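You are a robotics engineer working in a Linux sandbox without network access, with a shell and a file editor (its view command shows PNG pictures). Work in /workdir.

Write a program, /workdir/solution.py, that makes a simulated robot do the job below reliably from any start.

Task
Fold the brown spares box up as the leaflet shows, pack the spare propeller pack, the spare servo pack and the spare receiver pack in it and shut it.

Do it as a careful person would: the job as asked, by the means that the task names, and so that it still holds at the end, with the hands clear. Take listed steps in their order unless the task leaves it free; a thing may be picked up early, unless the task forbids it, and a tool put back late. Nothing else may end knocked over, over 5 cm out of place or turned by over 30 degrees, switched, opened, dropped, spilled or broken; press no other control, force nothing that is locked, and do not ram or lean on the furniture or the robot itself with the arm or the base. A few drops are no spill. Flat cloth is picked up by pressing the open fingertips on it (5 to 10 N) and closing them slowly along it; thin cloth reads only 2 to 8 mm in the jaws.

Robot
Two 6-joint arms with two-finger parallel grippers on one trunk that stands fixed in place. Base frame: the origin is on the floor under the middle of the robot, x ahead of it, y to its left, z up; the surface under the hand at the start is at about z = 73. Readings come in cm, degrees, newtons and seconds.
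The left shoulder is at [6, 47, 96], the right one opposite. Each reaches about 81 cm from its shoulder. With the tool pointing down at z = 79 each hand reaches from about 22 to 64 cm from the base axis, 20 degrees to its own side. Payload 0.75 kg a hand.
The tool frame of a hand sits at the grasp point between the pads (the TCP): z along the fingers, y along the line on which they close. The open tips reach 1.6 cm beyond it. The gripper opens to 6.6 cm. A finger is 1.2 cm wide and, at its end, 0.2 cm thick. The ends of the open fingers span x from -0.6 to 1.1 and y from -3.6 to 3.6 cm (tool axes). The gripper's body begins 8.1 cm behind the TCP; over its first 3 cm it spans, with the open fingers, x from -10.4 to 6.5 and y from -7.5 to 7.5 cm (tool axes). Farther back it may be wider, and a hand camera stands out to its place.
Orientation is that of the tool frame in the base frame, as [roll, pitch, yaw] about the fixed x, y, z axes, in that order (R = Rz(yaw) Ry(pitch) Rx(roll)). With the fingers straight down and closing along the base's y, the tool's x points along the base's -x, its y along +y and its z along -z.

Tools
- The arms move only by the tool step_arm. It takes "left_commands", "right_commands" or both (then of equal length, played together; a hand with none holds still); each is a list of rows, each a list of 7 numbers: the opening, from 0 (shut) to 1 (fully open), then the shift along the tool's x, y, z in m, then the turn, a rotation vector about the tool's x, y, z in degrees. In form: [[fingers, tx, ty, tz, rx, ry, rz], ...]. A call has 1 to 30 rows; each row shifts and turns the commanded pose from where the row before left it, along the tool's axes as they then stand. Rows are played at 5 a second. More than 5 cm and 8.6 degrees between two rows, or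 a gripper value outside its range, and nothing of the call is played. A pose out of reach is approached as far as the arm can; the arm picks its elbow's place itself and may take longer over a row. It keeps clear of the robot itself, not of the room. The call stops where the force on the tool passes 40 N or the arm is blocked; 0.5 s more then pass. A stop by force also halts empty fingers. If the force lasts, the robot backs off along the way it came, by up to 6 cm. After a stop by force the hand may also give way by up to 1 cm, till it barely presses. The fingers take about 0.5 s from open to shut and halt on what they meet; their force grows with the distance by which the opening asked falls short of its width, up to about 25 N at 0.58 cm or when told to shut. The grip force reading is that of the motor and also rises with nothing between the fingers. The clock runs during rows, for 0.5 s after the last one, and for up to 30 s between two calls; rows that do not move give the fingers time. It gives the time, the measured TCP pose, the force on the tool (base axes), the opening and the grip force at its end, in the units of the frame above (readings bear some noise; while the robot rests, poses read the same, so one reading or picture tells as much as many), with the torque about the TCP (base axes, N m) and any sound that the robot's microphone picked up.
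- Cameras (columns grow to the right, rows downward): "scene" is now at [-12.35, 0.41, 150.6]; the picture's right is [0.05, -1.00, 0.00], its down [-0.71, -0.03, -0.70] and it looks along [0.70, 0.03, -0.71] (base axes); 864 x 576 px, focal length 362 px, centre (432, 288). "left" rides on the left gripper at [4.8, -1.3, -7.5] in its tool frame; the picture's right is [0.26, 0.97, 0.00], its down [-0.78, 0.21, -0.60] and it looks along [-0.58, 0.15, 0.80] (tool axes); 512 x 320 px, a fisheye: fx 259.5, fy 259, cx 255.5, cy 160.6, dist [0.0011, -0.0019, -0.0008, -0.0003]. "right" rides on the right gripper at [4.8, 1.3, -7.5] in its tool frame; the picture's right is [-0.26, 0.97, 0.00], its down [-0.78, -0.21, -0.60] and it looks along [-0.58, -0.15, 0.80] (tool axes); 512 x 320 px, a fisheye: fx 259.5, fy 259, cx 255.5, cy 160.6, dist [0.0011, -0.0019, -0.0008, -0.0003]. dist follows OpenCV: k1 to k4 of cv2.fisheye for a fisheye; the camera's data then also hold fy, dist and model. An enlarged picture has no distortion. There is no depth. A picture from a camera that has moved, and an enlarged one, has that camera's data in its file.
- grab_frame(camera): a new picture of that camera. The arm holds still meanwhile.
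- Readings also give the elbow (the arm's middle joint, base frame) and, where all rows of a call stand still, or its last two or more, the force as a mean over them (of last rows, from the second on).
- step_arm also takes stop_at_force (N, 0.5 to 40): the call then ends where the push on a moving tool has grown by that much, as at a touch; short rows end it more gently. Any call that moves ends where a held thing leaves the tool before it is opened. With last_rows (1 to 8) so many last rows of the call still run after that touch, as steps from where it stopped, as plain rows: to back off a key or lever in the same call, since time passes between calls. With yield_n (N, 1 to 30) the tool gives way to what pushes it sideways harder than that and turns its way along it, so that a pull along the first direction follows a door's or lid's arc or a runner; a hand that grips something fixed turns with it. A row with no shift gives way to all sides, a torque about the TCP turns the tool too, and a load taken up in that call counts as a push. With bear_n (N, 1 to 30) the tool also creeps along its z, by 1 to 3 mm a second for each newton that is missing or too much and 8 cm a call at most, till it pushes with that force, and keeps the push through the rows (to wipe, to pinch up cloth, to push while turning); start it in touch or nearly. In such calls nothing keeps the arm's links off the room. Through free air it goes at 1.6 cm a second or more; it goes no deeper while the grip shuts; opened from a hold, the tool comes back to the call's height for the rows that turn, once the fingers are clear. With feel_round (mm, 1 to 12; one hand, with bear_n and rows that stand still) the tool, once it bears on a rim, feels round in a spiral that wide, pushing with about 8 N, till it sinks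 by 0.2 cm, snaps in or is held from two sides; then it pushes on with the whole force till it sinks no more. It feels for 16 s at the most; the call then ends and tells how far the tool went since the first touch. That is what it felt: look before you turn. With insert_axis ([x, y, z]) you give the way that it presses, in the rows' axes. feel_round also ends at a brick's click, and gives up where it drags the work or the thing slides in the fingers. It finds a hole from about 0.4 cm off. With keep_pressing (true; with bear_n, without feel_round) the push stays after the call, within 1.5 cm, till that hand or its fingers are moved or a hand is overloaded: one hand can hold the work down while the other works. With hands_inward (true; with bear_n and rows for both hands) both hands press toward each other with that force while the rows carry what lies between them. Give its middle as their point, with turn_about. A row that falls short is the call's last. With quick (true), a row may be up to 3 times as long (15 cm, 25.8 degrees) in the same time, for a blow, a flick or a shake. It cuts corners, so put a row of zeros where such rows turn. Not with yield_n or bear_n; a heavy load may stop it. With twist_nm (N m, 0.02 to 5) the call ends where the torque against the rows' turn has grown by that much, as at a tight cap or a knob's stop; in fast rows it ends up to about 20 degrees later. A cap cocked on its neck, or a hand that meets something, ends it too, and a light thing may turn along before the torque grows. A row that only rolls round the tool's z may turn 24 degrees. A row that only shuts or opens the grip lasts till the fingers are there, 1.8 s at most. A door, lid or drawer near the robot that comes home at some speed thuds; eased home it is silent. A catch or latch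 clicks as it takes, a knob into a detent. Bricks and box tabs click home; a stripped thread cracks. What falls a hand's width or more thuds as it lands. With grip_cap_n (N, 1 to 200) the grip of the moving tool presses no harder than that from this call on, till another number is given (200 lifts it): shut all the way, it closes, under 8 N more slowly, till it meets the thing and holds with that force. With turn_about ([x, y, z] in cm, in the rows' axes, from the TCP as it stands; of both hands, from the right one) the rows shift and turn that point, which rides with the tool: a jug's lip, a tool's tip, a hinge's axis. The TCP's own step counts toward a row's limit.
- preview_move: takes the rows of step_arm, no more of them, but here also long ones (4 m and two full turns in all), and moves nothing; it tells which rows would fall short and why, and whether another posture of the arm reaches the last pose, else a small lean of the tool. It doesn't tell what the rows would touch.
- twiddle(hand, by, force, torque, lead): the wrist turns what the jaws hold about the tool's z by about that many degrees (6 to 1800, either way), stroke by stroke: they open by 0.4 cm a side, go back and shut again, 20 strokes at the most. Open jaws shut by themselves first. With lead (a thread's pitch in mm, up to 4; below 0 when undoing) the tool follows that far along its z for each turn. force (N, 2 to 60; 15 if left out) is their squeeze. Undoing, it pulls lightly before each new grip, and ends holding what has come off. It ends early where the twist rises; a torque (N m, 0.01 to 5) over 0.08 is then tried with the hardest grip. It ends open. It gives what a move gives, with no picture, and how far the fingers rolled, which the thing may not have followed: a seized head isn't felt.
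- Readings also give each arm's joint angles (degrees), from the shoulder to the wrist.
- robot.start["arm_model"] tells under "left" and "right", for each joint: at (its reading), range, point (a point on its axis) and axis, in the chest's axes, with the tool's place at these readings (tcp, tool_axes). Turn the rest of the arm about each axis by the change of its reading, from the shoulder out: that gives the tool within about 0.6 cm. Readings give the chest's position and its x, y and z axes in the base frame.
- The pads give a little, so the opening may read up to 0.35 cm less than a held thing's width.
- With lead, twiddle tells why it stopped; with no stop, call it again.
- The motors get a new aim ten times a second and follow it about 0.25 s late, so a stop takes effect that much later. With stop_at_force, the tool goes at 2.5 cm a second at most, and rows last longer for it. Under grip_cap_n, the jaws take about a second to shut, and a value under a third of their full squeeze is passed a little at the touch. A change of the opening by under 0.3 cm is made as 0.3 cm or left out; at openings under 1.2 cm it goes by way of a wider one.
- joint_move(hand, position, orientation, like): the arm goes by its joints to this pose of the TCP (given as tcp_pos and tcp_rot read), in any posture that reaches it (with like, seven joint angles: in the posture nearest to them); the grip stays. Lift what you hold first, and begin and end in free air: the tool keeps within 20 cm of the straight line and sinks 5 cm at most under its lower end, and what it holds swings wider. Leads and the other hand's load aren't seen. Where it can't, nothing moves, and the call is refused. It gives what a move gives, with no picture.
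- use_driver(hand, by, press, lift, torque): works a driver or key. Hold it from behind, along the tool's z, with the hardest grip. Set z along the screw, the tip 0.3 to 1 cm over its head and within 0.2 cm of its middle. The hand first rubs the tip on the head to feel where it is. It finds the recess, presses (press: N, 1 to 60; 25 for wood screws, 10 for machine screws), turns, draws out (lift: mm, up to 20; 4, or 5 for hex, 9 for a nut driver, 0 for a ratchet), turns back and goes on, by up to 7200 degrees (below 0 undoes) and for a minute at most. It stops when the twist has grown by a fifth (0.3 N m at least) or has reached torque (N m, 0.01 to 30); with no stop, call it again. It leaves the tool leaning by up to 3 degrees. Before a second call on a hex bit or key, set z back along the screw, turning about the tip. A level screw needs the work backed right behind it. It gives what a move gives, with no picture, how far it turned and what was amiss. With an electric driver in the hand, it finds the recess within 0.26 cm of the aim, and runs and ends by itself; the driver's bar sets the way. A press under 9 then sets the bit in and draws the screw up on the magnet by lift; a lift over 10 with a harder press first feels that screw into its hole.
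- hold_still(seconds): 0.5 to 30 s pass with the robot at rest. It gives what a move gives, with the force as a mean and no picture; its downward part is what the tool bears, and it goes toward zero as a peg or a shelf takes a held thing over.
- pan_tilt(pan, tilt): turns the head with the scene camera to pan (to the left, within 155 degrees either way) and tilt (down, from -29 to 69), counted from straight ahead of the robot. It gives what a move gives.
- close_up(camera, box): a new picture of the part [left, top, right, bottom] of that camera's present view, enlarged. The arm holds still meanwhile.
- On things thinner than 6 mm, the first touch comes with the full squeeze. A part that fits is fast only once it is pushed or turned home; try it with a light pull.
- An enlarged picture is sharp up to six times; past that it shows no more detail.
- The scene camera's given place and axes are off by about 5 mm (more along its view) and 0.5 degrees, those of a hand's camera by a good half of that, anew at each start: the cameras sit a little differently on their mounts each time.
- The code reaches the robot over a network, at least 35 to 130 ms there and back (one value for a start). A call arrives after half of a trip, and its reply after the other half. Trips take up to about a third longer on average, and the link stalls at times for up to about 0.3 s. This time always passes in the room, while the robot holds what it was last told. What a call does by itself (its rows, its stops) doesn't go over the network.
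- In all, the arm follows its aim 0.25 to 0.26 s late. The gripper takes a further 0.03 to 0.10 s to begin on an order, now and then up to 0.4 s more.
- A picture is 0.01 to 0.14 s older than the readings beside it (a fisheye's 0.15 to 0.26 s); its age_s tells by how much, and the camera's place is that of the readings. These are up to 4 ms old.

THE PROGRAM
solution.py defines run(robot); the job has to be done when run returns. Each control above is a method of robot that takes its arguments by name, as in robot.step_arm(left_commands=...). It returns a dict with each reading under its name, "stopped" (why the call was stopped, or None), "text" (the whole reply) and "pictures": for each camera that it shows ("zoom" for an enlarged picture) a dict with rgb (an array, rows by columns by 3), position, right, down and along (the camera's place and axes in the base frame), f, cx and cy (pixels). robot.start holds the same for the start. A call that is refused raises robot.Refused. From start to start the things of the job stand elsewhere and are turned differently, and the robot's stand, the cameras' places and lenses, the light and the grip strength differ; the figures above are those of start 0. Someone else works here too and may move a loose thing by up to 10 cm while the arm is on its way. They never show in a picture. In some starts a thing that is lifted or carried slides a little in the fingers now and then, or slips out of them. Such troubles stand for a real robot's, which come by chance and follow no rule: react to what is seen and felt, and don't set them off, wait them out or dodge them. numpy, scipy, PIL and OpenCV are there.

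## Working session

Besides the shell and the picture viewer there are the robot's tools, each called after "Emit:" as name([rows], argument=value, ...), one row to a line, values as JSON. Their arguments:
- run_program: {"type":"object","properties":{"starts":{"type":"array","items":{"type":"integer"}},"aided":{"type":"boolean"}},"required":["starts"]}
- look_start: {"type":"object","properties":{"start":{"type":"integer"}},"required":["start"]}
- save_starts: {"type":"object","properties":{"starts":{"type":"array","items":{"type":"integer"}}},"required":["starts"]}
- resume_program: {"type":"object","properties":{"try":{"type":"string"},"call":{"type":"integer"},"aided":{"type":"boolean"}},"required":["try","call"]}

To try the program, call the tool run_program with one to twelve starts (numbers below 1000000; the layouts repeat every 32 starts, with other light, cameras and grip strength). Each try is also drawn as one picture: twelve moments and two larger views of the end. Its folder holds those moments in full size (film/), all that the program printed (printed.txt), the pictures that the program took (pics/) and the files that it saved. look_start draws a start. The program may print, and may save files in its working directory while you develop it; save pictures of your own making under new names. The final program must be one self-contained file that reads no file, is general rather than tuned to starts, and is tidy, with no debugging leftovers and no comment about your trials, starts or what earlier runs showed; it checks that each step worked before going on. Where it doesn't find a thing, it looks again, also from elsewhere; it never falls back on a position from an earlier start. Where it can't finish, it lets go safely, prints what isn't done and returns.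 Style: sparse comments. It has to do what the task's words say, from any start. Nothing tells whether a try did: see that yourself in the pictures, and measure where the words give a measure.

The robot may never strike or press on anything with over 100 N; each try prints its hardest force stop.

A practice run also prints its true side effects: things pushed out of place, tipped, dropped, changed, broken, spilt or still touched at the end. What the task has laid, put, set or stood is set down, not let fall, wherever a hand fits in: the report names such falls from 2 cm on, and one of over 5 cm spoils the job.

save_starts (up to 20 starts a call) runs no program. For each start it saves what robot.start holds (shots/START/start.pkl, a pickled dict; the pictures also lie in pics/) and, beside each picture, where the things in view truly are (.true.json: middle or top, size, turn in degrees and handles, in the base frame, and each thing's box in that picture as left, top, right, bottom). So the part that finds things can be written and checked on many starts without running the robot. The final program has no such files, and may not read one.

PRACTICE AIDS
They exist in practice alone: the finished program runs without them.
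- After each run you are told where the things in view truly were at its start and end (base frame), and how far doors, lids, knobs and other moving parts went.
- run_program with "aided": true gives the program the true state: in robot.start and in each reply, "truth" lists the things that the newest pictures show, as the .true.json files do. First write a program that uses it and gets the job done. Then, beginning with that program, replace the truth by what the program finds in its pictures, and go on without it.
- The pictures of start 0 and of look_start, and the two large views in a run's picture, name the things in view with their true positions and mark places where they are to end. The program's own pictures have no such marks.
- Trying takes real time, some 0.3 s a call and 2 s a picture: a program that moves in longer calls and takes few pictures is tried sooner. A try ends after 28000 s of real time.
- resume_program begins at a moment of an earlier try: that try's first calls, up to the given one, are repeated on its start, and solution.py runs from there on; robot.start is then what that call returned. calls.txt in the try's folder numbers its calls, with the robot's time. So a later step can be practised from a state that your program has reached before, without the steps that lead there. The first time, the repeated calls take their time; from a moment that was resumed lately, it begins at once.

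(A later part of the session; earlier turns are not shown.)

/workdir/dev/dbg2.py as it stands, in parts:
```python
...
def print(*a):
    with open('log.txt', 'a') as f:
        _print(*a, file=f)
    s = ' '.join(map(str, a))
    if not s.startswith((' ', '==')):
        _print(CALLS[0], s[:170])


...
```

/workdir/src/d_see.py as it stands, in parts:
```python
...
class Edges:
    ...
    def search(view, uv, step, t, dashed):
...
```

```bash
cd /workdir && cat src/d_see.py src/c_blank.py
```

```text
def block(*spans):
    return np.stack(np.meshgrid(*spans), -1).reshape(-1, 3).astype(float)


def arm_parts(h, fingers_only=False):
    """Convex parts of an arm as it stands."""
    levels = [block((x0, x1), (0, y), [z]) for z, x0, x1, y in ((1.6, -.3, .8, .25), (-1.5, -1.4, 1.8, 1.3), (-4.6, -2.6, 3.1, 2.7), (-7.3, -2.6, 3.1, 2.7))]
    parts = [(np.vstack(levels[k:k + 2]) + [0, h.gap / 2, 0]) * [1, s, 1] for k in range(3) for s in (1, -1)]
    if not fingers_only:
        parts += [block((-4.3, 2.3), (-7.5, 7.5), (-7.3, -11)), block((-11, 1.5), (-2.5, 2.5), (-9.5, -14)),
                  block((2, 6.5), (-2.6, 2.6), (-6.4, -10)), block((-3, 3), (-3, 3), (-11, -23))]
    parts = [h.at + (part - TIP) @ h.facing.T for part in parts]
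    if not fingers_only:
        forearm = rz(h.now[0]) @ ry(h.now[1] + h.now[2] - np.pi / 2)
        parts.append(h.at - h.facing[:, 2] * (HAND + TIP[2]) + block((-FORE - 3, 0), (-4, 4), (-4, 4)) @ forearm.T)
    return parts


class View:
    """A picture, its camera, and the parts of it that the arms hide."""

    def __init__(self, rig, picture, hand=None):
        self.rgb = rgb = picture['rgb'].astype(np.float32)
        self.size, grey = np.array(rgb.shape[1::-1]), rgb.mean(2)
        self.yellow = cv2.GaussianBlur(rgb[..., :2].min(2) - rgb[..., 2], (0, 0), .8)
        self.card = self.yellow + cv2.GaussianBlur(grey, (0, 0), .8) / 4
        self.light = cv2.GaussianBlur(np.log(grey + 12), (0, 0), .8)
        self.f = np.array([picture['f'], picture.get('fy', picture['f'])])
        self.c, self.dist = np.array([picture['cx'], picture['cy']]), picture.get('dist')
        axes = Rot.from_matrix(np.c_[picture['right'], picture['down'], picture['along']]).as_matrix()
        self.read = rig.flip @ picture['position'], rig.flip @ axes
        self.hand, self.q = hand, hand and hand.now
        self.place(hand.fix if hand else rig.head)
        self.hidden = np.zeros(grey.shape, np.uint8)
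        for h in rig.hands:
            for part in arm_parts(h, h is hand):
                if h is hand or ((part - self.p) @ self.R[:, 2]).max() > 0:
                    hull = cv2.convexHull(np.clip(self.project(part), -3000, 3000).astype(np.int32))
                    cv2.polylines(cv2.fillConvexPoly(self.hidden, hull, 1), [hull], True, 1, 12)

    def place(self, fix):
        p, R = self.hand.corrected(self.q, *self.read, fix) if self.hand else self.read
        self.p, self.R = p + R @ fix[:3], R @ Rot.from_rotvec(fix[3:6], degrees=True).as_matrix()

    def project(self, X):
        v = (X - self.p) @ self.R
        if self.dist is None:
            return v[..., :2] / np.maximum(v[..., 2:], 1e-3) * self.f + self.c
        r = np.linalg.norm(v[..., :2], axis=-1, keepdims=True) + 1e-9
        t = np.arctan2(r, v[..., 2:])
        t = t * (1 + sum(k * np.minimum(t, 1.5) ** (2 * i + 2) for i, k in enumerate(self.dist)))
        return v[..., :2] / r * t * self.f + self.c

    def ground(self, uv, z):
        """Where the ray through a pixel comes down to height z."""
        m = (uv - self.c) / self.f
        r = np.linalg.norm(m) + 1e-9
        ray = self.R @ ([*m, 1] if self.dist is None else [*m / r * np.sin(r), np.cos(r)])
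        return self.p + ray * (z - self.p[2]) / ray[2] if ray[2] < -.1 else None

    def sample(self, image, uv):
        flat = uv.reshape(len(uv), -1, 2).astype(np.float32)
        values = cv2.remap(image, flat[..., 0], flat[..., 1], cv2.INTER_LINEAR, borderMode=cv2.BORDER_REPLICATE)
        return values.reshape(uv.shape[:-1] + image.shape[2:])

    def shows(self, uv):
        k = np.clip(uv, 0, self.size - 1).astype(int)
        return ((uv > 3) & (uv < self.size - 4)).all(-1) & (self.hidden[k[..., 1], k[..., 0]] == 0)


class Edges:
    """Finds the card's rim in a view, within reach (cm) of where the shape puts it.

    Against the table it shows as a step in colour, against other card as the dashed line of the cut flutes."""

    def __init__(self, shape, view, reach, panels=None):
        i = np.arange(len(RIM)) if panels is None else np.flatnonzero(np.isin(RIM_PANEL, panels))
        X = points(shape, RIM_PANEL[i], RIM[i, 0])
        i, X = (part[view.shows(view.project(X))] for part in (i, X))
        T, N, F = np.einsum('nij,nkj->kni', shape[0][RIM_PANEL[i]], RIM[i, 1:])
        ray = (X - view.p) / np.linalg.norm(X - view.p, axis=1)[:, None]
        cut = -(N * ray).sum(1)
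        face = np.sign(cut * (F * ray).sum(1))[:, None]
        out = np.cross(T, ray)
        out *= np.sign((out * (N + face * F)).sum(1))[:, None] / np.linalg.norm(out, axis=1)[:, None]
        depth = cast(shape, view.p, np.vstack([X + face * F * CARD / 2 + out * d for d in (.03, .2, .45)])).reshape(3, -1)
        dashed = np.isfinite(depth[1])
        local = RIM[i, 0] + face * ~dashed[:, None] * UP * CARD / 2
        X = points(shape, RIM_PANEL[i], local)
        uv = view.project(X)
        t = (view.project(X + .1 * T) - uv) * 10
        n = t[:, ::-1] * [1, -1] / np.linalg.norm(t, axis=1)[:, None]
        scale = ((view.project(X + .1 * out) - uv) * n).sum(1) * 10
        n, scale = n * np.sign(scale)[:, None], np.abs(scale)
        keep = (depth[:2] > .25).all(0) & np.where(dashed, cut * CARD * scale > 2, np.isinf(depth[2]))
        i, local, uv, t, n, scale, dashed = (part[keep] for part in (i, local, uv, t, n, scale, dashed))
        step = n * np.maximum(reach * scale / 8, .5)[:, None]
        offset, found = self.search(view, uv, step, t, dashed) if len(i) else (np.zeros(0), np.zeros(0, bool))
        goal = uv + step * offset[:, None]
        self.view, self.seen = view, found & view.shows(goal)
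        self.panel, self.local, self.goal, self.normal = (part[self.seen] for part in (RIM_PANEL[i], local, goal, n / scale[:, None]))

    @staticmethod
    def search(view, uv, step, t, dashed):
        k = np.arange(-11, 12)
        patch = uv[:, None, None] + step[:, None, None] * k[:, None, None] + t[:, None, None] * np.linspace(-.4, .4, 9)[:, None]
        card, rough = view.sample(view.card, patch).max(2), view.sample(view.light, patch).std(2)
        drop = (card[:, :-4] + card[:, 1:-3] - card[:, 3:-1] - card[:, 4:]) / 2
        ridge = (rough[:, 1:-3] + rough[:, 2:-2] + rough[:, 3:-1]) / 3 - rough.min(1)[:, None]
        strength, k = np.where(dashed[:, None], ridge / .12, drop / 11), k[2:-2]
        best = (strength * (1 - .4 * (k / 9) ** 2))[:, 1:-1].argmax(1) + 1
        a, b, c = (strength[np.arange(len(uv)), best + j] for j in (-1, 0, 1))
        return k[best] + np.clip((a - c) / (2 * np.minimum(a - 2 * b + c, -1e-3)), -1, 1), (b > 1) & (b > .95 * np.maximum(a, c))

    def errors(self, shape):
        return ((self.view.project(points(shape, self.panel, self.local)) - self.goal) * self.normal).sum(1)


def solve(residual, x, spread, rounds=4):
    """Gauss-Newton with a robust loss, and a prior of that spread around zero."""
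    for _ in range(rounds):
        r = residual(x)
        J = np.array([residual(x + d) - r for d in np.diag(spread * 1e-3)]).T * 1e3
        w = 1 / (1 + r * r)
        x = x - np.linalg.solve(J.T @ (J * w[:, None]) + np.eye(len(x)), J.T @ (w * r) + x / spread) * spread
    return x


CELL = .5
GRID = np.stack([*np.meshgrid(np.arange(10, 85, CELL), np.arange(-65, 65, CELL), indexing='ij')], -1)


def from_above(view, image):
    uv = view.project(np.dstack([GRID, np.full(GRID.shape[:2], TABLE)]))
    return view.sample(image, uv), view.shows(uv)


def fill(canvas, xy, origin):
    return cv2.fillPoly(canvas, [np.round((xy[:, :2] - origin)[:, ::-1] / CELL * 8).astype(np.int32)], 1, shift=3)


def span(name, low, high):
    return [{name: angle} for angle in np.arange(low, high + .1, 1. if name in ('back', 'lid') else 3.)]


class Box:
    def __init__(self):
        self.pose, self.angles = np.array([42., 0, 180]), dict.fromkeys(NAMES[1:], 0.)
        self.locked, self.found = set(), []

    def frame(self):
        R, c = rz(np.radians(self.pose[2])), np.array([*self.pose[:2], TABLE])
        return (lambda x, y, z=0: c + R @ [x, y, z]), R[:, 0], R[:, 1]

    def shape(self):
        return shape_of(self.pose, self.angles)

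    def sweep(self, view, options=({},), turn=180):
        """Tries the silhouette all over the table, turned by up to so much and with each set of crease angles."""
        yellow, shown = from_above(view, view.yellow)
        desk = (abs(GRID - [44, 0]) < [20, 38]).all(2)
        votes = np.where(shown, np.where(yellow > np.percentile(yellow[desk], 20) + 22, 1, -.6), -.2).astype(np.float32)
        best, centre, angles = -np.inf, self.pose[:2], self.angles
        for yaw, option in itertools.product(self.pose[2] + np.arange(-turn, turn, 3), options):
            stamp = np.zeros((181, 181), np.float32)
            for X in corners(shape_of([*centre, yaw], {**angles, **option})):
                fill(stamp, view.p + (X - view.p) * (view.p[2] - TABLE) / (view.p[2] - X[:, 2:]), centre - 90 * CELL)
            _, score, _, (col, row) = cv2.minMaxLoc(cv2.filter2D(votes, -1, stamp, borderType=cv2.BORDER_CONSTANT), desk.astype(np.uint8))
            if score > best:
                best, self.pose, self.angles = score, np.array([*GRID[row, col], yaw]), {**angles, **option}

    def scan(self, views, options):
        """Of these sets of crease angles, takes the one that the views bear out best."""
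        moved = set(options[0])
        for name in NAMES:
            moved |= {name} if PANELS[name][0] in moved else set()
        moved = [NAMES.index(name) for name in moved]

        def score(option):
            shape = shape_of(self.pose, {**self.angles, **option})
            found = [Edges(shape, view, .3, moved) for view in views]
            change = max(abs(angle - self.angles[name]) for name, angle in option.items())
            return sum(np.exp(-(e.errors(shape) / .25) ** 2).sum() - .3 * len(e.seen) for e in found) - change / 30
        self.angles.update(max(options, key=score))

    def fit(self, views, reaches=(.6, .4, .25), creases=True):
        """Fits the pose and the bent creases, and tells what share of the rim lies where it should."""
        free = [name for name, angle in self.angles.items() if angle and creases and name not in self.locked]
        pose, angles = self.pose, np.array([self.angles[name] for name in free])
        x, spread = np.zeros(3 + len(free)), np.array([1, 1, 3] + [3.] * len(free))

        def shape(x):
            return shape_of(pose + x[:3], {**self.angles, **dict(zip(free, angles + x[3:]))})

        def residual(x):
            trial = shape(x)
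            return np.concatenate([e.errors(trial) for e in found]) / (reach / 3)
        for reach in reaches:
            found = [Edges(shape(x), view, reach) for view in views]
            x = solve(residual, x, spread, 3)
        self.pose = pose + x[:3]
        self.angles.update(zip(free, angles + x[3:]))
        self.found = found
        return (np.abs(residual(x)) < 2).sum() / max(40, sum(len(e.seen) for e in found))


def register(shape, view):
    """The rim in a hand's picture whose camera may be several degrees off, or None."""
    x = view.hand.fix[:6]

    def residual(x):
        view.place(np.r_[x, view.hand.fix[6:]])
        return edges.errors(shape) / (reach / 4)
    for reach in (3, 2.5, 1.5, .8, .4, .25, .25):
        view.place(np.r_[x, view.hand.fix[6:]])
        edges = Edges(shape, view, reach)
        x = solve(residual, x, np.array([1.5, 1.5, 1.5, 4, 4, 4]), 3)
    good = (np.abs(residual(x)) < 2).sum()
    return edges if good > max(50, .65 * len(edges.seen)) else None


def adjust(rig, box, found):
    """Fits the joint offsets, the cameras' mounts and the blank's pose to the rim as all the pictures show it."""
    pose, (A, B) = box.pose, rig.hands

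    def residual(x):
        shape, fixes = shape_of(pose + x[:3], {}), {None: x[3:9], A: x[9:24], B: x[24:]}
        for e in found:
            e.view.place(fixes[e.view.hand])
        return np.concatenate([e.errors(shape) for e in found]) / width
    x = np.r_[0, 0, 0, rig.head, A.fix, B.fix]
    spread = np.r_[1, 1, 2, .6, .6, 1.5, [.6] * 3, ([.25] * 6 + [1.5] * 3 + [4] * 3 + [.25] * 3) * 2]
    for width in (.6, .2):
        x = solve(residual, x, spread)
    box.pose, rig.head, A.fix, B.fix = pose + x[:3], x[3:9], x[9:24], x[24:]
    return np.median(np.abs(residual(x))) * width


RED, GREEN, BLUE = range(3)
WAYS = np.array(sincos(np.arange(0, 360, 15)))


class Pack:
    def __init__(self, name, size, channel, box, limits=(-62, 62)):
        self.name, self.size, self.channel, self.box, self.limits, self.pose = name, np.array(size), channel, box, limits, None

    def axes(self, pose=None):
        x, y, yaw = self.pose if pose is None else pose
        return np.array([x, y, TABLE]), rz(np.radians(yaw))

    def corners(self, pose=None):
        c, R = self.axes(pose)
        return c + (block((-.5, .5), (-.5, .5), (0, 1)) * self.size) @ R.T

    def colour(self, view):
        r, g, b = cv2.GaussianBlur(view.rgb, (0, 0), .6).transpose(2, 0, 1)
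        return (.7 * r - np.maximum(g, b), .85 * g - np.maximum(r, b), .75 * b - np.maximum(r, .75 * g))[self.channel]

    def offset_in(self, view):
        """How far along the tool's x its middle lies from the fingers that hold it, going by its far end."""
        h, top = view.hand, block(np.arange(-self.size[0] - 1, 2, .1), (-1.2, -.6, 0, .6, 1.2), [.6 - self.size[2]])
        colour = view.sample(self.colour(view), view.project(h.at + top @ h.facing.T))
        seen = colour > max(12, np.percentile(colour, 95) / 2)
        return top[seen, 0].min() + self.size[0] / 2 if seen.any() else 0

    def cut_off(self, view, pixels):
        """Which of these pixels of its outline border on card, an arm or the picture's edge, behind which it may go on."""
        near = (pixels[:, None] + 4 * WAYS.T[::3]).reshape(-1, 2)
        spots = [view.ground(uv, TABLE + CARD + self.size[2]) for uv in near]
        behind = cast(self.box.shape(), view.p, np.array([TABLE * UP if spot is None else spot for spot in spots])) < -.2
        return (behind | ~view.shows(near)).reshape(len(pixels), -1).any(1)

    def find(self, view):
        """Fits the pack, or only its top as it shows over a wall, to each patch of its colour."""
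        mask = (self.colour(view) > 12) & (view.hidden == 0)
        _, labels, stats, middles = cv2.connectedComponentsWithStats(cv2.dilate(mask.astype(np.uint8), np.ones((5, 5))))
        best = .25, None
        for k, part in itertools.product(np.argsort(-stats[1:, 4])[:8] + 1, (slice(None), slice(1, None, 2))):
            centre = view.ground(middles[k], TABLE + .75 * self.size[2])
            if centre is None or not (15 < centre[0] < 80 and self.limits[0] < centre[1] < self.limits[1]):
                continue
            scale = view.f[0] / np.linalg.norm(centre - view.p)
            pixels = np.argwhere(mask & (labels == k))[:, ::-1]
            if not .3 < len(pixels) / scale ** 2 / np.sort(self.size)[1:].prod() < 2:
                continue
            support = (pixels @ WAYS).max(0)
            cut = self.cut_off(view, pixels[(pixels @ WAYS).argmax(0)])
            cut &= cut.sum() < 16

            def misfit(x, yaw):
                gaps = ((view.project(self.corners(x + [*centre[:2], yaw])[part]) @ WAYS).max(0) - support) / scale
                gaps -= np.clip(gaps[~cut].mean(), -.25, .15)
                return np.where(cut & (gaps > 0), gaps / 50, gaps)
            for yaw in sorted(range(0, 180, 15), key=lambda yaw: np.abs(misfit(NONE, yaw)).sum())[:3]:
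                x = solve(lambda x: misfit(x, yaw) / .3, NONE, np.array([3, 3, 30.]), 6)
                best = min(best, (np.abs(misfit(x, yaw)).sum() / (~cut).sum(), x + [*centre[:2], yaw]), key=lambda fit: fit[0])
        if best[1] is not None:
            self.pose = best[1]
        return best[1] is not None


class Table:
    """Where the top ends and where the leaflet stands."""

    def __init__(self, view, spots):
        rgb, shown = from_above(view, view.rgb)
        card = from_above(view, view.yellow)[0] > 22
        light, plain = np.log(rgb + 12), shown & (cv2.dilate(card.astype(np.uint8), np.ones((7, 7))) == 0)
        x, y = GRID[:, 0, 0], GRID[0, :, 1]

        def first_step(light, plain, places, known):
            steps = np.ma.array(light[3:] - light[:-3], mask=~(plain[3:] & plain[:-3])[..., None].repeat(3, 2))
            edge = np.linalg.norm(np.ma.median(steps, 1).filled(0), axis=1)
            beyond = (places[1:-2] > known) & (places[1:-2] < known + 25) & (edge > .04)
            return places[1:-2][beyond & (edge > .4 * edge[beyond].max())].min() if beyond.any() else known + 2
        rows = (x > 30) & (x < 60)
        self.left, self.right = (s * first_step(light[rows].swapaxes(0, 1), plain[rows].T, s * y, (s * spots[:, 1]).max() + 1) for s in (1, -1))
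        across = (y < self.left) & (y > self.right)
        self.near = -first_step(light[:, across], plain[:, across], -x, 1 - spots[:, 0].min())
        self.top = (x > self.near)[:, None] & across
        grey = rgb.mean(2)
        white = (grey > .6 * np.median(grey[card]) + .4 * np.median(grey[rows][:, across])) & ~card & shown & self.top & (x > 52)[:, None]
        _, labels, stats, _ = cv2.connectedComponentsWithStats(cv2.morphologyEx(white.astype(np.uint8), cv2.MORPH_OPEN, np.ones((3, 3))))
        self.leaflet = np.isin(labels, 1 + np.flatnonzero(stats[1:, 4] > 120))


TABLE, CARD = 73.0, 0.3


def blank_panels():
    """name: (parent, a point of the crease, its axis, outline), in the flat blank's axes: x to the right, y to the lid."""
    X, Y = np.eye(3)[:2]

    def both(*half):
        return [*half, *((-x, y) for x, y in half[::-1])]
    panels = {
        'base': (None, None, None, both((8.65, -9.15), (8.65, 9.15))),
        'front': ('base', (0, -9.15), -X, both((8.8, -13.85), (8.8, -9.15))),
        'top': ('front', (0, -13.85), -X, both((8.5, -14.55), (8.5, -13.85))),
        'inner': ('top', (0, -14.55), -X, both((3.15, -19.15), (3.3, -19.45), (6.3, -19.45), (6.45, -19.15), (8.1, -19.15), (8.4, -14.55))),
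        'back': ('base', (0, 9.15), X, both((8.65, 9.15), (8.65, 13.85))),
        'lid': ('back', (0, 13.85), X, both((8.25, 13.85), (8.25, 31.15))),
        'flap': ('lid', (0, 31.15), X, both((7.7, 31.15), (6.55, 34.9)))}
    for s in (1, -1):
        for name, parent, point, axis, outline in (
                ('side', 'base', (8.65, 0), -s * Y, [(8.65, -8.85), (13.4, -8.85), (13.4, 8.8), (8.65, 8.8)]),
                ('front ear', ('side', s), (0, -8.85), -X, [(8.9, -14.92), (12.1, -14.92), (13.15, -12.9), (13.15, -8.85), (8.9, -8.85)]),
                ('back ear', ('side', s), (0, 8.8), X, [(9, 8.8), (13.17, 8.8), (13.17, 12.25), (12.15, 14.15), (9, 14.15)]),
                ('wing', 'lid', (8.25, 0), -s * Y, [(8.25, 14.45), (9.05, 14.6), (9.85, 15.15), (10.95, 16.45), (12.1, 18.6), (12.1, 28.9), (8.25, 30.3)])):
            panels[name, s] = (parent, (point[0] * s, point[1]), axis, [(x * s, y) for x, y in outline[::s]])
    return panels


def rim_samples(step=.55):
    rows = []
    for k, outline in enumerate(OUTLINES):
        for a, b in zip(outline, np.roll(outline, -1, 0)):
            length, t = np.linalg.norm(b - a), unit(b - a)
            n = round(length / step) if length > .5 else 0
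            rows += [(k, *(a + (b - a) * (i + .5) / n), CARD / 2, *t, 0, t[1], -t[0], 0, 0, 0, 1) for i in range(n)]
    rows = np.array(rows)
    return rows[:, 0].astype(int), rows[:, 1:].reshape(-1, 4, 3)


PANELS = blank_panels()
NAMES = list(PANELS)
OUTLINES = [np.array(panel[3], float) for panel in PANELS.values()]
RIM_PANEL, RIM = rim_samples()  # for each sample: point, tangent, outward normal, face normal


def shape_of(pose, angles):
    """Each panel's turn and shift, for the base at pose (x, y, yaw) and the creases at these angles."""
    placed = {'base': (rz(np.radians(pose[2])), np.array([pose[0], pose[1], TABLE]))}
    for name in NAMES[1:]:
        parent, point, axis, _ = PANELS[name]
        R, t = placed[parent]
        S, c = (rx(np.radians(angles.get(name, 0)) * axis[0]) if axis[0] else ry(np.radians(angles.get(name, 0)) * axis[1])), np.array([*point, CARD / 2])
        placed[name] = (R @ S, t + R @ (c - S @ c))
    return [np.array(part) for part in zip(*placed.values())]


def points(shape, panel, local):
    return np.einsum('nij,nj->ni', shape[0][panel], local) + shape[1][panel]


def corners(shape):
    return [np.c_[outline, np.full(len(outline), CARD / 2)] @ R.T + t for outline, R, t in zip(OUTLINES, *shape)]


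def inside(outline, xy):
    (xa, ya), (xb, yb) = outline.T[..., None], np.roll(outline, -1, 0).T[..., None]
    x, y = xy.T
    return (((ya > y) != (yb > y)) & (x < xa + (y - ya) * (xb - xa) / (yb - ya + 1e-12))).sum(0) % 2 == 1


def cast(shape, eye, X):
    """How far beyond X each ray from the eye first meets card."""
    far = np.linalg.norm(X - eye, axis=1)
    depth = np.full(len(X), np.inf)
    for outline, R, t in zip(OUTLINES, *shape):
        o, d = (eye - t) @ R, (X - eye) @ R / far[:, None]
        for z in (0, CARD / 2, CARD):
            s = (z - o[2]) / (d[:, 2] + 1e-12)
            xy = o[:2] + d[:, :2] * s[:, None]
            near = np.flatnonzero((s > 0) & (s < depth) & (xy > outline.min(0)).all(1) & (xy < outline.max(0)).all(1))
            near = near[inside(outline, xy[near])]
            depth[near] = s[near]
    return depth - far
```

View /tmp/ends.png

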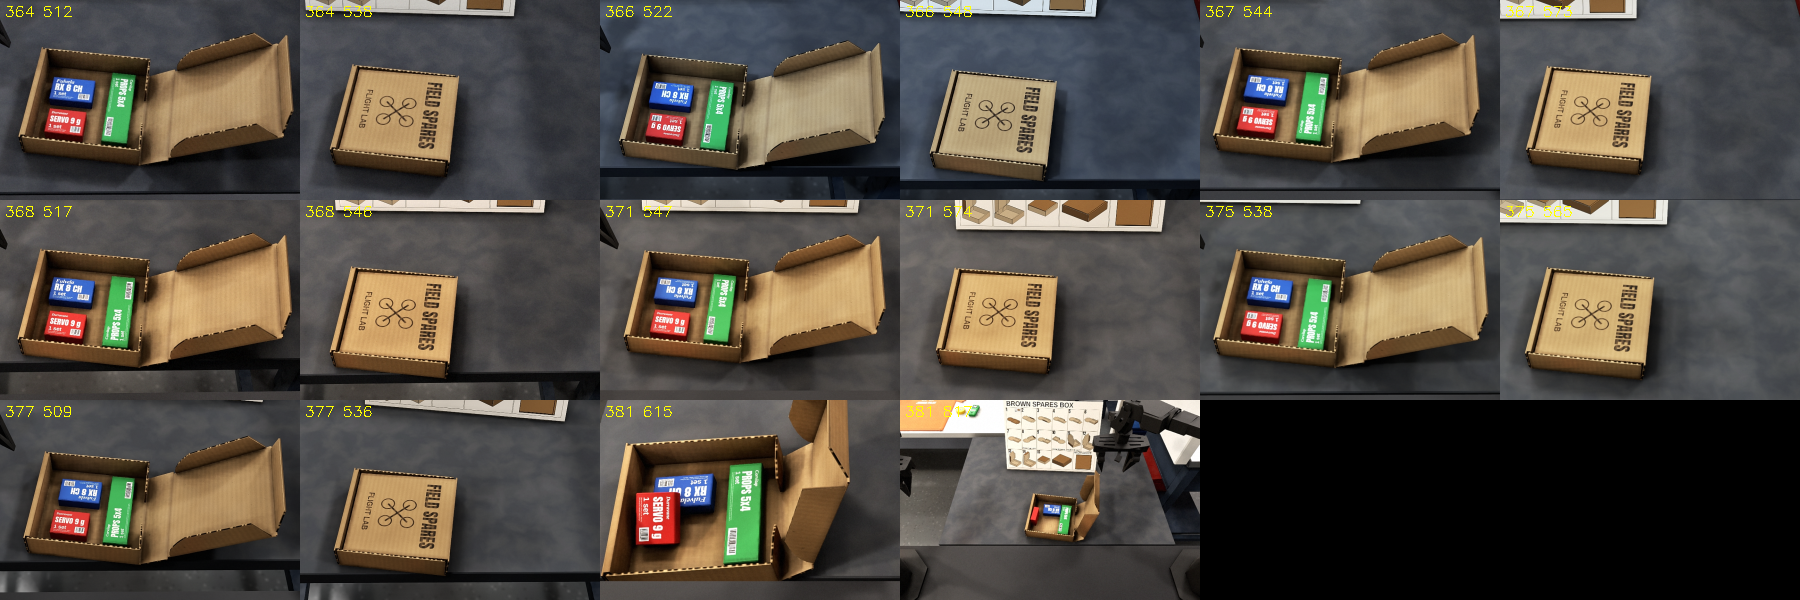

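```bash
cd /workdir && cat dev/mk2.sh && ls dev && cat dev/dbg*.py 2>/dev/null | head -120; for d in runs/13*; do echo $d; cat $d/log.txt | cut -c1-220 | tail -12; done
```

```text
#!/bin/bash
# mk2.sh RUNFILE [state.pkl]: dev build with debugging hooks
cd /workdir; cat src/[a-y]_*.py dev/dbg2.py > solution.py
if [ -n "$2" ]; then python3 - "$2" >> solution.py <<'P'
import sys, pickle, zlib, base64
s = pickle.load(open(sys.argv[1], 'rb')); s['scene'] = {k: v for k, v in s['scene'].items() if k != 'rgb'}
print('\nBLOB =', repr(base64.b85encode(zlib.compress(pickle.dumps(s))).decode()))
P
fi
cat $1 >> solution.py; python3 -m py_compile solution.py
ba.py
back.py
blank.py
body.py
cal.py
dbg.py
dbg2.py
dry.py
dry2.py
ends.py
exp1.py
exp2.py
exp3.py
exp4.py
exp5.py
final.py
fitcal.py
fitk.py
geo.py
go.sh
gox.sh
kin.py
last.sh
lib.py
lib2.py
mk.sh
mk2.sh
mont.py
motion.py
off.py
pack.py
plot.py
plotcal.py
pnp.py
r.py
r2.py
rect.py
rect2.py
regress.py
scan.py
see.py
strip.py
sub.py
tops.py
tray.py
v.py
warm.py
x_drop.py
x_far.py
x_fault.py
x_lift.py
x_pin.py
x_top.py


SHORT = {'right side': 'rs', 'left side': 'ls', 'right front ear': 'rfe', 'left front ear': 'lfe', 'front wall': 'fw', 'wall top': 'top',
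         'inner wall': 'iw', 'right back ear': 'rbe', 'left back ear': 'lbe', 'back wall': 'bw', 'lid': 'lid', 'right lid wing': 'rw',
         'left lid wing': 'lw', 'lid flap': 'flap'}
TRUE, SEEN, DRY = {}, {}, False


def truth(reply):
    t = {x['name']: x for x in reply.get('truth', [])}
    TRUE.update(t)
    now = {v: round(t['brown spares box ' + k]['now']) for k, v in SHORT.items() if 'brown spares box ' + k in t}
    s = ' '.join(f'{v}={a}' for v, a in now.items() if abs(a - SEEN.get(v, 0)) > 1.5)
    SEEN.update({v: a for v, a in now.items() if abs(a - SEEN.get(v, 0)) > 1.5})
    _ = ' '.join(f"{v}={t['brown spares box ' + k]['now']:.0f}" for k, v in SHORT.items() if 'brown spares box ' + k in t and abs(t['brown spares box ' + k]['now']) > 1.5)
    b = t.get('brown spares box')
    return (f"box {b['centre'][0]},{b['centre'][1]},{b['yaw']:.0f} {'t' + str(b['tilt']) + ' ' if b['tilt'] else ''}" if b else '') + s


def snap(rig, label, centre=(40, 0, 77), half=19):
    c = rig.robot.start['pictures'].get('scene') if rig.robot.start.get('pictures') else None
    if c is None or 'scene' in TRUE:
        if 'scene' not in TRUE:
            TRUE['scene'] = rig.robot.grab_frame(camera='scene')['pictures']['scene']
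        c = TRUE['scene']
    v = np.array(centre) - c['position']
    z = v @ c['along']
    u, w, h = c['cx'] + c['f'] * (v @ c['right']) / z, c['cy'] + c['f'] * (v @ c['down']) / z, half * c['f'] / z
    r = rig.robot.close_up(camera='scene', box=[int(u - 1.5 * h), int(w - h), int(u + 1.5 * h), int(w + h)])
    s = truth(r)
    if label:
        print(label, s)
    return r


def tell(rig, label, clear=True):
    print(label, *(f"{n} err{np.round(h.at - h.tip, 2).tolist()} F{np.round(h.felt, 1).tolist()}" for n, h in (('A', rig.A), ('B', rig.B))),
          [l for l in rig.last['text'].splitlines() if 'sound' in l or 'hear' in l or 'click' in l] or '', clearance(rig) if clear else '')


def true_box():
    b = TRUE['brown spares box']
    R = rz(np.radians(b['yaw']))
    c = np.array([*b['centre'][:2], 73.0])
    return (lambda x, y, z=0: c + R @ [x, y, z]), R


def hsnap(rig, h, label):
    r = rig.robot.grab_frame(camera=h.name)
    s = truth(r)
    if label:
        print(label, s)
    return r


LOG = []
_read = Rig.read


def _logged(self, reply):
    _read(self, reply)
    odd = [l for l in reply['text'].splitlines() if not l.startswith(('time_s', 'left', 'right', 'chest', 'head pan', 'stops so far'))]
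    if odd and self.A.cmd is not None:
        print('  >>', *odd)
    if self.A.cmd is not None:
        import pickle
        LOG.append({h.name: dict(cmd=h.cmd, read=h.read, felt=h.felt, moment=reply[h.name + '_moment'], aim=h.tip, force=h.force, q=h.q, lead=h.lead) for h in (self.A, self.B)})
        pickle.dump(LOG, open('log.pkl', 'wb'))


Rig.read = _logged


import pickle
SHORT = {'right side': ('side', 1), 'left side': ('side', -1), 'right front ear': ('front ear', 1), 'left front ear': ('front ear', -1), 'front wall': 'front', 'wall top': 'top',
         'inner wall': 'inner', 'right back ear': ('back ear', 1), 'left back ear': ('back ear', -1), 'back wall': 'back', 'lid': 'lid', 'right lid wing': ('wing', 1),
         'left lid wing': ('wing', -1), 'lid flap': 'flap'}
ABBR = dict(zip(SHORT.values(), 'rs ls rfe lfe fw top iw rbe lbe bw lid rw lw flap'.split()))
TRUE, SEEN, SAID, DRY, CALLS, VIEWS = {}, {}, {}, False, [0], []
np.set_printoptions(suppress=True, precision=1, linewidth=200)
_call, _look, _view = Rig.call, Job.look, View.__init__


_print = print


def print(*a):
    with open('log.txt', 'a') as f:
        _print(*a, file=f)
    s = ' '.join(map(str, a))
    if not s.startswith((' ', '==')):
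        _print(CALLS[0], s[:170])


def fmt(v):
    if isinstance(v, (tuple, list, np.ndarray)):
        return '[' + ' '.join(f'{x:.1f}'.replace('.0', '').replace('-0 ', '0 ') if abs(x) < 5 or not isinstance(v, np.ndarray) else f'{x:.0f}' for x in v) + ']'
    return f'{v:.2f}' if isinstance(v, float) else str(v)


def call(self, control, **k):
    CALLS[0] += 1
    FLIP[0] = self.flip[1, 1]
    reply = _call(self, control, **k)
    TRUE.update({x['name']: x for x in reply.get('truth', [])})
    odd = [l for l in reply['text'].splitlines() if l.startswith(('heard', 'stopped')) or 'out of reach' in l]
    if odd or reply['stopped']:
        print(f'  >>{CALLS[0]}', (reply['stopped'] or '')[:110], *[l[:110] for l in odd if not l.startswith('stopped')])
    return reply


def true_angles(job):
    m = int(job.rig.flip[1, 1])
    return {(v if isinstance(v, str) else (v[0], v[1] * m)): TRUE['brown spares box ' + k]['now'] for k, v in SHORT.items() if 'brown spares box ' + k in TRUE}


def true_pose(job):
    b = TRUE['brown spares box']
    p = np.array([*b['centre'][:2], b['yaw']])
    return p if job.rig.flip[1, 1] > 0 else p * [1, -1, -1] + [0, 0, 180]
runs/130_start381
 130 left [-0 -8 9.7] 3.56 [-4 6 2.8] 
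 130 right [0.2 9.2 3.8] 0.00 [-4.4 -7 3.7] 
 132 look 37.0,3.8,173 e[-0.5 0.2 -0.5] q0.73 rs=90 ls=91 rfe=90 fw=89 top=82(+6) iw=97(-6) rbe=91 bw=89 lid=67 rw=93(-3) lw=92(-2) flap=91(-39)
 133 opening 23.44 [-9.3 10.6] 51.86 
runs/131_start381
 130 left [-0.1 -7.7 7.5] 4.42 [-1.3 3.6 9] 
 130 right [0.1 9.3 3.7] 0.00 [-4.9 -8 3.8] 
 132 look 37.1,3.8,172 e[-0.4 0.2 0.4] q0.70 rs=90 ls=91 rfe=90 fw=89 top=82(+6) iw=97(-6) rbe=91 bw=87 lid=70 rw=93(-3) lw=92(-2) flap=91(-39)
 133 opening 22.79 [-9.2 10.4] 52.18 
runs/132_start381
 131 look 37.0,3.2,173 e[-0.8 -2.5 -0] q0.60 rs=90 rfe=90 fw=89 top=82(+6) iw=97(-6) lid=47(+43) rw=92(-2) flap=38(-42)
 132 look 37.0,3.2,173 e[-0.8 -2.5 -0.1] q0.58 lid=47(+43) flap=38(-38)
 135 look 37.4,6.0,173 e[-0.4 0.3 -0.3] q0.72 lid=47(+2) flap=38(-7)
 136 look 36.9,3.2,173 e[-0.9 -2.5 -0.1] q0.58 lid=47(+43) flap=38(-38)
```

```bash
cd /workdir && cat src/b_motion.py src/a_kin.py src/z_main.py
```

```text
TIP, JAW, OPEN = np.array([0.25, 0, 1.6]), 3.3, 6.6
STIFF = np.array([72, 225, 240, 58, 85, 20])
UP, NONE = np.array([0, 0, 1.]), np.zeros(3)


class Stuck(Exception):
    pass


def unit(v):
    return np.asarray(v, float) / np.linalg.norm(v)


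def tan(degrees):
    return np.tan(np.radians(degrees))


def sincos(degrees):
    return np.sin(np.radians(degrees)), np.cos(np.radians(degrees))


def spin(axis, degrees):
    return Rot.from_rotvec(unit(axis) * np.radians(degrees)).as_matrix()


def tool(along, across):
    z = unit(along)
    y = unit(np.asarray(across, float) - z * (z @ across))
    return np.c_[np.cross(y, z), y, z]


def turn_between(A, B):
    return Rot.from_matrix(A.T @ B).as_rotvec()


class Hand:
    """Plans in true fingertip poses; commands allow for joint offsets, sag, friction and a wanted push."""

    def __init__(self, side, name):
        self.side, self.name = side, name
        self.chain = Chain([6, 47 * side, 96])
        self.signs = np.array([-side, 1, 1, -side, 1, -side])
        self.fix = np.zeros(15)  # shift and turn of the camera, joint offsets, shift of the shoulder
        self.cmd = self.tip = self.R = self.q = None
        self.lead, self.force, self.grip = np.zeros(6), NONE, 1.0

    def corrected(self, q, p, R, fix):
        (p0, R0), (p1, R1) = self.chain.fk(q), self.chain.fk(q + np.radians(fix[6:12]))
        return p1 + fix[12:] + R1 @ R0.T @ (p - p0), R1 @ R0.T @ R

    def joints(self, tip, R, near=None):
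        q = self.chain.ik(tip - R @ TIP - self.fix[12:], R, near)
        if q is None:
            raise Stuck(f'the {self.name} hand cannot reach {np.round(tip)}')
        return q - np.radians(self.fix[6:12])

    def finger(self, which):
        return self.at + self.facing[:, 1] * which * self.gap / 2

    def mechanics(self, q, finger=0):
        """Each joint's sag, the dead band of its friction, and its turn under a newton on the fingertip."""
        _, R, J = self.chain.fk(q, True)
        lever = J[2] + np.cross(J[3:].T, -12 * R[:, 2])[:, 2]
        give = (J[:3].T + np.cross(J[3:].T, R @ (TIP + [0, finger * self.gap / 2, 0]))) / 100 / STIFF[:, None]
        return np.radians(lever * [0, .025, .016, .1, .06, 0]), np.radians([.27, .014 * abs(lever[1]), .34, .12, .15, .12]), give

    def pressure(self, finger=0):
        """The fingertip's push, from the joints' lag; unlike the force reading, it trusts the joints with little friction."""
        sag, band, give = self.mechanics(self.now, finger)
        lag = self.chain.ik(*self.cmd, self.now) - sag - self.lead - self.now
        return np.linalg.lstsq(give / (band[:, None] + .001), lag / (band + .001), rcond=None)[0]

    def command(self, q, force):
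        sag, band, give = self.mechanics(q)
        self.lead = np.clip(self.lead + 4 * (q - self.q), -band, band)
        self.q = q
        aim = q + sag + self.lead + give @ force
        if (aim < LIMITS[:, 0]).any() or (aim > LIMITS[:, 1]).any():
            raise Stuck(f'the {self.name} arm is at the end of a joint')
        return self.chain.fk(aim)

    def restart(self, q, tip, R):
        self.q, self.tip, self.R, self.lead, self.force = q, tip, R, np.zeros(6), NONE
        self.cmd = self.command(q, NONE)

    def rows(self, path):
        out = []
        for w in path:
            R, force, grip = w.get('R', self.R), w.get('force', self.force), w.get('grip', self.grip)
            tip = w.get('tip', self.tip) - R[:, 1] * w.get('finger', 0) * JAW * grip
            t0, R0, f0, g0 = self.tip, self.R, self.force, self.grip
            turn = turn_between(R0, R)
            n = max(np.linalg.norm(tip - t0) * 5 / w.get('speed', 10), np.degrees(np.linalg.norm(turn)) / 6.5,
                    np.linalg.norm(force - f0) / 3, w.get('rows', 1))
            for s in np.linspace(0, 1, int(np.ceil(n - 1e-6)) + 1)[1:]:
                q = self.joints(t0 + (tip - t0) * s, R0 @ Rot.from_rotvec(turn * s).as_matrix(), self.q)
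                out.append((g0 + (grip - g0) * s, *self.command(q, f0 + (force - f0) * s)))
            self.tip, self.R, self.force, self.grip = tip, R, force, grip
        return out


def relative_rows(start, poses, flip):
    rows, (p0, R0) = [], start
    for grip, p, R in poses:
        step, turn = p - p0, turn_between(R0, R)
        m = int(np.ceil(max(np.linalg.norm(step) / 4.8, np.degrees(np.linalg.norm(turn)) / 8.4, 1e-6)))
        for _ in range(m):
            shift, roll = flip @ R0.T @ step / m / 100, flip[1, 1] * flip @ np.degrees(turn / m)
            rows.append([float(v) for v in (np.clip(grip, 0, 1), *shift, *roll)])
            R0 = R0 @ Rot.from_rotvec(turn / m).as_matrix()
        p0 = p
    return rows


class Rig:
    """Hand A works at the front of the box, B at the lid. With mirrored, left and right swap."""

    def __init__(self, robot, reply, mirrored=False):
        self.robot, self.clicks = robot, 0
        self.flip = np.diag([1., -1 if mirrored else 1, 1])
        self.hands = self.A, self.B = [Hand(side, 'left' if side * self.flip[1, 1] > 0 else 'right') for side in (1, -1)]
        self.head, self.last = np.zeros(6), reply
        self.sync()

    def call(self, control, **arguments):
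        try:
            reply = getattr(self.robot, control)(**arguments)
        except self.robot.Refused as refusal:
            raise Stuck(f'{control} was refused: {refusal}') from None
        self.clicks += reply['text'].count('click')
        if 'left_tcp_pos' in reply:
            self.read(reply)
        return reply

    def read(self, reply):
        self.last, M = reply, self.flip
        for h in self.hands:
            h.now = np.radians(np.delete(reply[h.name + '_joint angles'], 2)) * h.signs
            R = M @ Rot.from_euler('xyz', reply[h.name + '_tcp_rot'], degrees=True).as_matrix() @ M
            p, h.facing = h.corrected(h.now, M @ reply[h.name + '_tcp_pos'], R, h.fix)
            h.at, h.gap = p + h.facing @ TIP, reply[h.name + '_finger_gap']
            h.felt = M @ reply.get(h.name + '_mean force', reply[h.name + '_wrist_force'])

    def sync(self):
        self.read(self.last)
        for h in self.hands:
            h.restart(h.now, h.at, h.facing)

    def jump(self, h, tip, R):
        h.restart(h.joints(tip, R), tip, R)
        (p, R), M = h.cmd, self.flip
        reply = self.call('joint_move', hand=h.name, position=(M @ p).tolist(), orientation=Rot.from_matrix(M @ R @ M).as_euler('xyz', degrees=True).tolist(),
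                          like=np.insert(np.degrees(h.q) * h.signs, 2, 0).tolist())
        if reply['stopped']:
            raise Stuck(reply['stopped'])

    def move(self, a=(), b=(), **options):
        poses = {h: h.rows(path) for h, path in zip(self.hands, (a, b)) if len(path) or h.force.any()}
        n = max(map(len, poses.values()))
        for h, p in poses.items():
            p += [p[-1] if p else (h.grip, *h.cmd)] * (n - len(p))
        k = 0
        while k < n:
            for size in range(min(30, n - k), 0, -1):
                rows = {h: relative_rows(h.cmd, p[k:k + size], self.flip) for h, p in poses.items()}
                count = max(map(len, rows.values()))
                if count <= 30:
                    break
            reply = self.call('step_arm', **{h.name + '_commands': r + [[r[-1][0]] + [0] * 6] * (count - len(r)) for h, r in rows.items()}, **options)
            stopped = reply['stopped'] or next((line for line in reply['text'].splitlines() if 'out of reach' in line), '')
            if 'left the tool' in stopped:
                for h in poses:
                    h.cmd = h.chain.fk(h.now + h.mechanics(h.now)[0])
                k += max(1, min(size, int(re.search(r'row (\d+)', stopped)[1])) - 1)
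            elif stopped:
                raise Stuck(stopped)
            else:
                k += size
                for h, p in poses.items():
                    h.cmd = p[k - 1][1:]

    def go(self, h, path, **options):
        self.move(*((path, ()) if h is self.A else ((), path)), **options)
"""Folds a roll-end tuck-top box from its flat blank, packs three packs in it and shuts it.

A jointed model of the blank is fitted to the pictures before and after each fold. Units: cm, degrees, newtons; joints in radians."""
import contextlib
import functools
import itertools
import re

import cv2
import numpy as np
from scipy.spatial.transform import Rotation as Rot

UPPER, FORE, HAND, BEND = 30.585, 30.0, 19.97, np.radians(11.23)
TOOL = np.array([[0, 0, 1.], [0, 1, 0], [-1, 0, 0]])
LIMITS = np.radians([[-175, 175], [-104, 70], [2, 178], [-175, 175], [-105, 126], [-175, 175]])


def rx(a):
    c, s = np.cos(a), np.sin(a)
    return np.array([[1, 0, 0], [0, c, -s], [0, s, c]])


def ry(a):
    c, s = np.cos(a), np.sin(a)
    return np.array([[c, 0, s], [0, 1, 0], [-s, 0, c]])


def rz(a):
    c, s = np.cos(a), np.sin(a)
    return np.array([[c, -s, 0], [s, c, 0], [0, 0, 1]])


def wrap(a):
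    return (a + np.pi) % (2 * np.pi) - np.pi


class Chain:
    """Kinematics of one arm."""

    def __init__(self, shoulder):
        self.s = np.array(shoulder, float)

    def fk(self, q, jac=False):
        A = rz(q[0])
        elbow = self.s + A @ ry(q[1] + BEND) @ [0, 0, UPPER]
        B = A @ ry(q[1] + q[2] - np.pi / 2)
        wrist = elbow + B[:, 0] * FORE
        C = B @ rx(q[3])
        D = C @ ry(q[4])
        p = wrist + D[:, 0] * HAND
        R = D @ rx(q[5]) @ TOOL
        if not jac:
            return p, R
        axes = np.array([[0, 0, 1], A[:, 1], A[:, 1], B[:, 0], C[:, 1], D[:, 0]])
        pts = np.array([self.s, self.s, elbow, wrist, wrist, wrist])
        return p, R, np.vstack([np.cross(axes, p - pts).T, axes.T])

    def ik(self, p, R, near=None):
        w = p - R[:, 2] * HAND - self.s
        d = np.linalg.norm(w)
        if d > UPPER + FORE - 0.02:
            return None
        q0 = np.arctan2(w[1], w[0])
        up = np.arctan2(w[2], np.hypot(w[0], w[1]))
        a = np.arccos((UPPER ** 2 + d * d - FORE ** 2) / (2 * UPPER * d))
        b = np.arccos((FORE ** 2 + d * d - UPPER ** 2) / (2 * FORE * d))
        q1 = np.pi / 2 - up - a - BEND
        q2 = b - up - q1 + np.pi / 2
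        M = (rz(q0) @ ry(b - up)).T @ R @ TOOL.T
        q4 = np.arccos(np.clip(M[0, 0], -1, 1))
        q3, q5 = np.arctan2(M[1, 0], -M[2, 0]), np.arctan2(M[0, 1], M[0, 2])
        q = np.array([q0, q1, q2, q3, q4, q5])
        if near is not None:
            f = np.array([q0, q1, q2, wrap(q3 + np.pi), -q4, wrap(q5 + np.pi)])
            if np.abs(f - near).sum() < np.abs(q - near).sum():
                return f
        return q


def run(robot):
    job = Job(robot)
    left = steps(job)
    while left and achieve(job, *left[0]):
        left.pop(0)
    if left:
        with contextlib.suppress(Stuck):
            job.withdraw()
        print('Not done:', '; '.join(what for what, *_ in left))
    else:
        print('The box is folded, packed and shut.')
```

```bash
cd /workdir && sed -n 50,140p dev/dbg2.py; python3 - <<'P'
import glob,re,collections
import numpy as np
qs=collections.defaultdict(list)
low=[]
for f in sorted(glob.glob('/workdir/runs/*/log.txt')):
    n=int(f.split('/')[-2].split('_')[0])
    if n<95: continue
    for l in open(f):
        m=re.search(r'look \S+ e\[([^\]]*)\] q([\d.]+)',l)
        if m:
            q=float(m[2]); e=[float(x) for x in m[1].split()]
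            qs[int(q*20)/20].append(np.hypot(e[0],e[1]))
            if q<.68: low.append((f.split('/')[-2],l.strip()[:150]))
for k in sorted(qs): print(k,len(qs[k]),np.round(np.percentile(qs[k],[50,95,100]),2))
print(len(low))
for x in low[-45:]: print(*x)
P
```

```text
def true_offset(job, h, pack):
    t = TRUE.get(f'spare {pack.name} pack')
    return t and [*((job.rig.flip @ t['centre'] - h.at) @ h.facing), t['tilt']]


def note(job, label, *values, peek=None):
    s = ''
    if peek and TRUE and PEEK:
        job.rig.call('grab_frame', camera=peek.name) if peek is not True else job.zoom(np.vstack(corners(job.box.shape())))
        now = true_angles(job)
        s = ' '.join(f'{ABBR[k]}={a:.0f}' for k, a in now.items() if abs(a - SEEN.get(k, 0)) > 2.5)
        SEEN.update(now)
    print(f' {CALLS[0]} {label}', *map(fmt, values), s)


def view(self, rig, picture, hand=None):
    _view(self, rig, picture, hand)
    self.saved = dict(picture=picture, hand=hand and hand.side, reply={k: v for k, v in rig.last.items() if k not in ('pictures', 'truth')}, call=CALLS[0])


def look(self, *hands, scans=()):
    box = self.box
    before = dict(pose=box.pose.copy(), angles=dict(box.angles))
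    try:
        _look(self, *hands, scans=scans)
    finally:
        if not DRY:
            q = sum((np.abs(e.errors(box.shape())) < .17).sum() for e in box.found) / max(40, sum(len(e.seen) for e in box.found))
            true = true_angles(self) if TRUE else box.angles
            d = (box.pose - true_pose(self) + 180) % 360 - 180 if TRUE else NONE
            s = ' '.join(f'{ABBR[k]}={a:.0f}' + (f'({box.angles[k] - a:+.0f})' if abs(box.angles[k] - a) > 1.5 else '') for k, a in true.items()
                         if abs(a - SAID.get(k, (0, 0))[0]) > 2.5 or abs(box.angles[k] - a - SAID.get(k, (0, 0))[1]) > 3 or any(k in x[0] for x in scans))
            SAID.update({k: (a, box.angles[k] - a) for k, a in true.items() if ' ' + ABBR[k] + '=' in ' ' + s})
            SEEN.update(true)
            if s or np.abs(d - SAID.get('d', 9)).max() > .45 or apart(box.pose, SAID.get('pose', NONE)) > 1 or q < .7:
                print(f' {CALLS[0]} look {box.pose[0]:.1f},{box.pose[1]:.1f},{box.pose[2]:.0f} e{fmt(d)} q{q:.2f}', s)
                SAID.update(d=d, pose=box.pose)
            with open('looks.pkl', 'ab') as f:
                pickle.dump(dict(call=CALLS[0], before=before, scans=scans, views=[e.view.saved for e in box.found], true=true, pose=box.pose, angles=dict(box.angles),
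                                 true_pose=box.pose - d, fix=(self.rig.head, self.rig.A.fix, self.rig.B.fix), flip=self.rig.flip), f)


_find = Pack.find


def find(self, view):
    ok = _find(self, view)
    t = TRUE.get(f'spare {self.name} pack')
    if t:
        m = FLIP[0]
        true = np.array([t['centre'][0], t['centre'][1] * m, t['yaw'] * m])
        d = (self.pose - true + 90) % 180 - 90 if ok else NONE
        if not ok or np.abs(d / [1, 1, 6]).max() > .8 or SAID.get('all') or np.linalg.norm(true[:2] - SAID.get(self.name, NONE[:2])) > .7 or t['tilt'] > 3:
            print(f' {CALLS[0]} find {self.name} {"hand" if view.hand else "head"} {ok} true {true[0]:.1f},{true[1]:.1f},{true[2]:.0f} z{t["centre"][2]:.1f} tilt{t["tilt"]} e{fmt(d)}')
        SAID[self.name] = true[:2]
    return ok


Pack.find, FLIP = find, [1]


def keep(job, name):
    """State for a resumed run."""
    state = dict(fix=(job.rig.head, job.rig.A.fix, job.rig.B.fix), flip=job.rig.flip, pose=job.box.pose, angles=job.box.angles, table=job.table and vars(job.table),
                 packs=[p.pose for p in job.packs], scene={k: v for k, v in job.scene.items() if k != 'rgb'}, hands=[{k: getattr(h, k) for k in ('q', 'cmd', 'tip', 'R', 'lead', 'force', 'grip')} for h in job.rig.hands],
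                 names=[p.name for p in job.packs], calls=CALLS[0], locked=job.box.locked, clicks=job.rig.clicks, extra={k: v for k, v in vars(job).items() if k not in ('rig', 'box', 'table', 'packs', 'scene', 'pans')})
    pickle.dump(state, open(f'state_{CALLS[0]}.pkl', 'wb'))
    print(f'== {name} @{CALLS[0]}')


def resume(robot, blob):
    import base64, zlib
    state = pickle.loads(zlib.decompress(base64.b85decode(blob)))
    job = Job(robot)
    job.rig = rig = Rig(robot, robot.start, state['flip'][1, 1] < 0)
    rig.head, rig.A.fix, rig.B.fix = state['fix']
    rig.sync()
    for h, saved in zip(rig.hands, state['hands']):
        vars(h).update(saved)
    job.box.pose, job.box.angles, job.scene, CALLS[0] = state['pose'], state['angles'], state['scene'], state['calls']
    job.scene['rgb'] = np.zeros((576, 864, 3), np.uint8)
    job.table = Table.__new__(Table)
    vars(job.table).update(state['table'])
    vars(job).update({'long_end': int(state['flip'][1, 1]), **state['extra']}, laden=None)
    for p in job.packs:
        p.limits = job.table.right - 2, job.table.left + 2
    job.box.locked, rig.clicks = state.get('locked', set()), state.get('clicks', 0)
    for name, pose in zip(state.get('names', ('servo', 'receiver', 'propeller')), state['packs']):
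        next(p for p in job.packs if p.name == name).pose = pose
0.55 2 [2.64 2.66 2.66]
0.6 2 [1.56 2.52 2.62]
0.65 5 [0.2  0.53 0.61]
0.7 20 [0.32 0.58 0.58]
0.75 47 [0.32 0.57 0.63]
0.8 81 [0.32 0.58 0.9 ]
0.85 62 [0.32 0.5  0.54]
0.9 69 [0.32 0.57 0.57]
0.95 63 [0.42 1.4  1.8 ]
6
095_start52 689 look 36.5,3.4,174 e[0.2 0 -0] q0.65 lw=92(-2) flap=52(+24)
100_start123 340 look 37.1,3.4,172 e[0.2 -0 0.2] q0.66
121_start237 612 look 37.2,5.6,173 e[-0.3 0.4 1.2] q0.62 flap=64
132_start381 131 look 37.0,3.2,173 e[-0.8 -2.5 -0] q0.60 rs=90 rfe=90 fw=89 top=82(+6) iw=97(-6) lid=47(+43) rw=92(-2) flap=38(-42)
132_start381 132 look 37.0,3.2,173 e[-0.8 -2.5 -0.1] q0.58 lid=47(+43) flap=38(-38)
132_start381 136 look 36.9,3.2,173 e[-0.9 -2.5 -0.1] q0.58 lid=47(+43) flap=38(-38)
```

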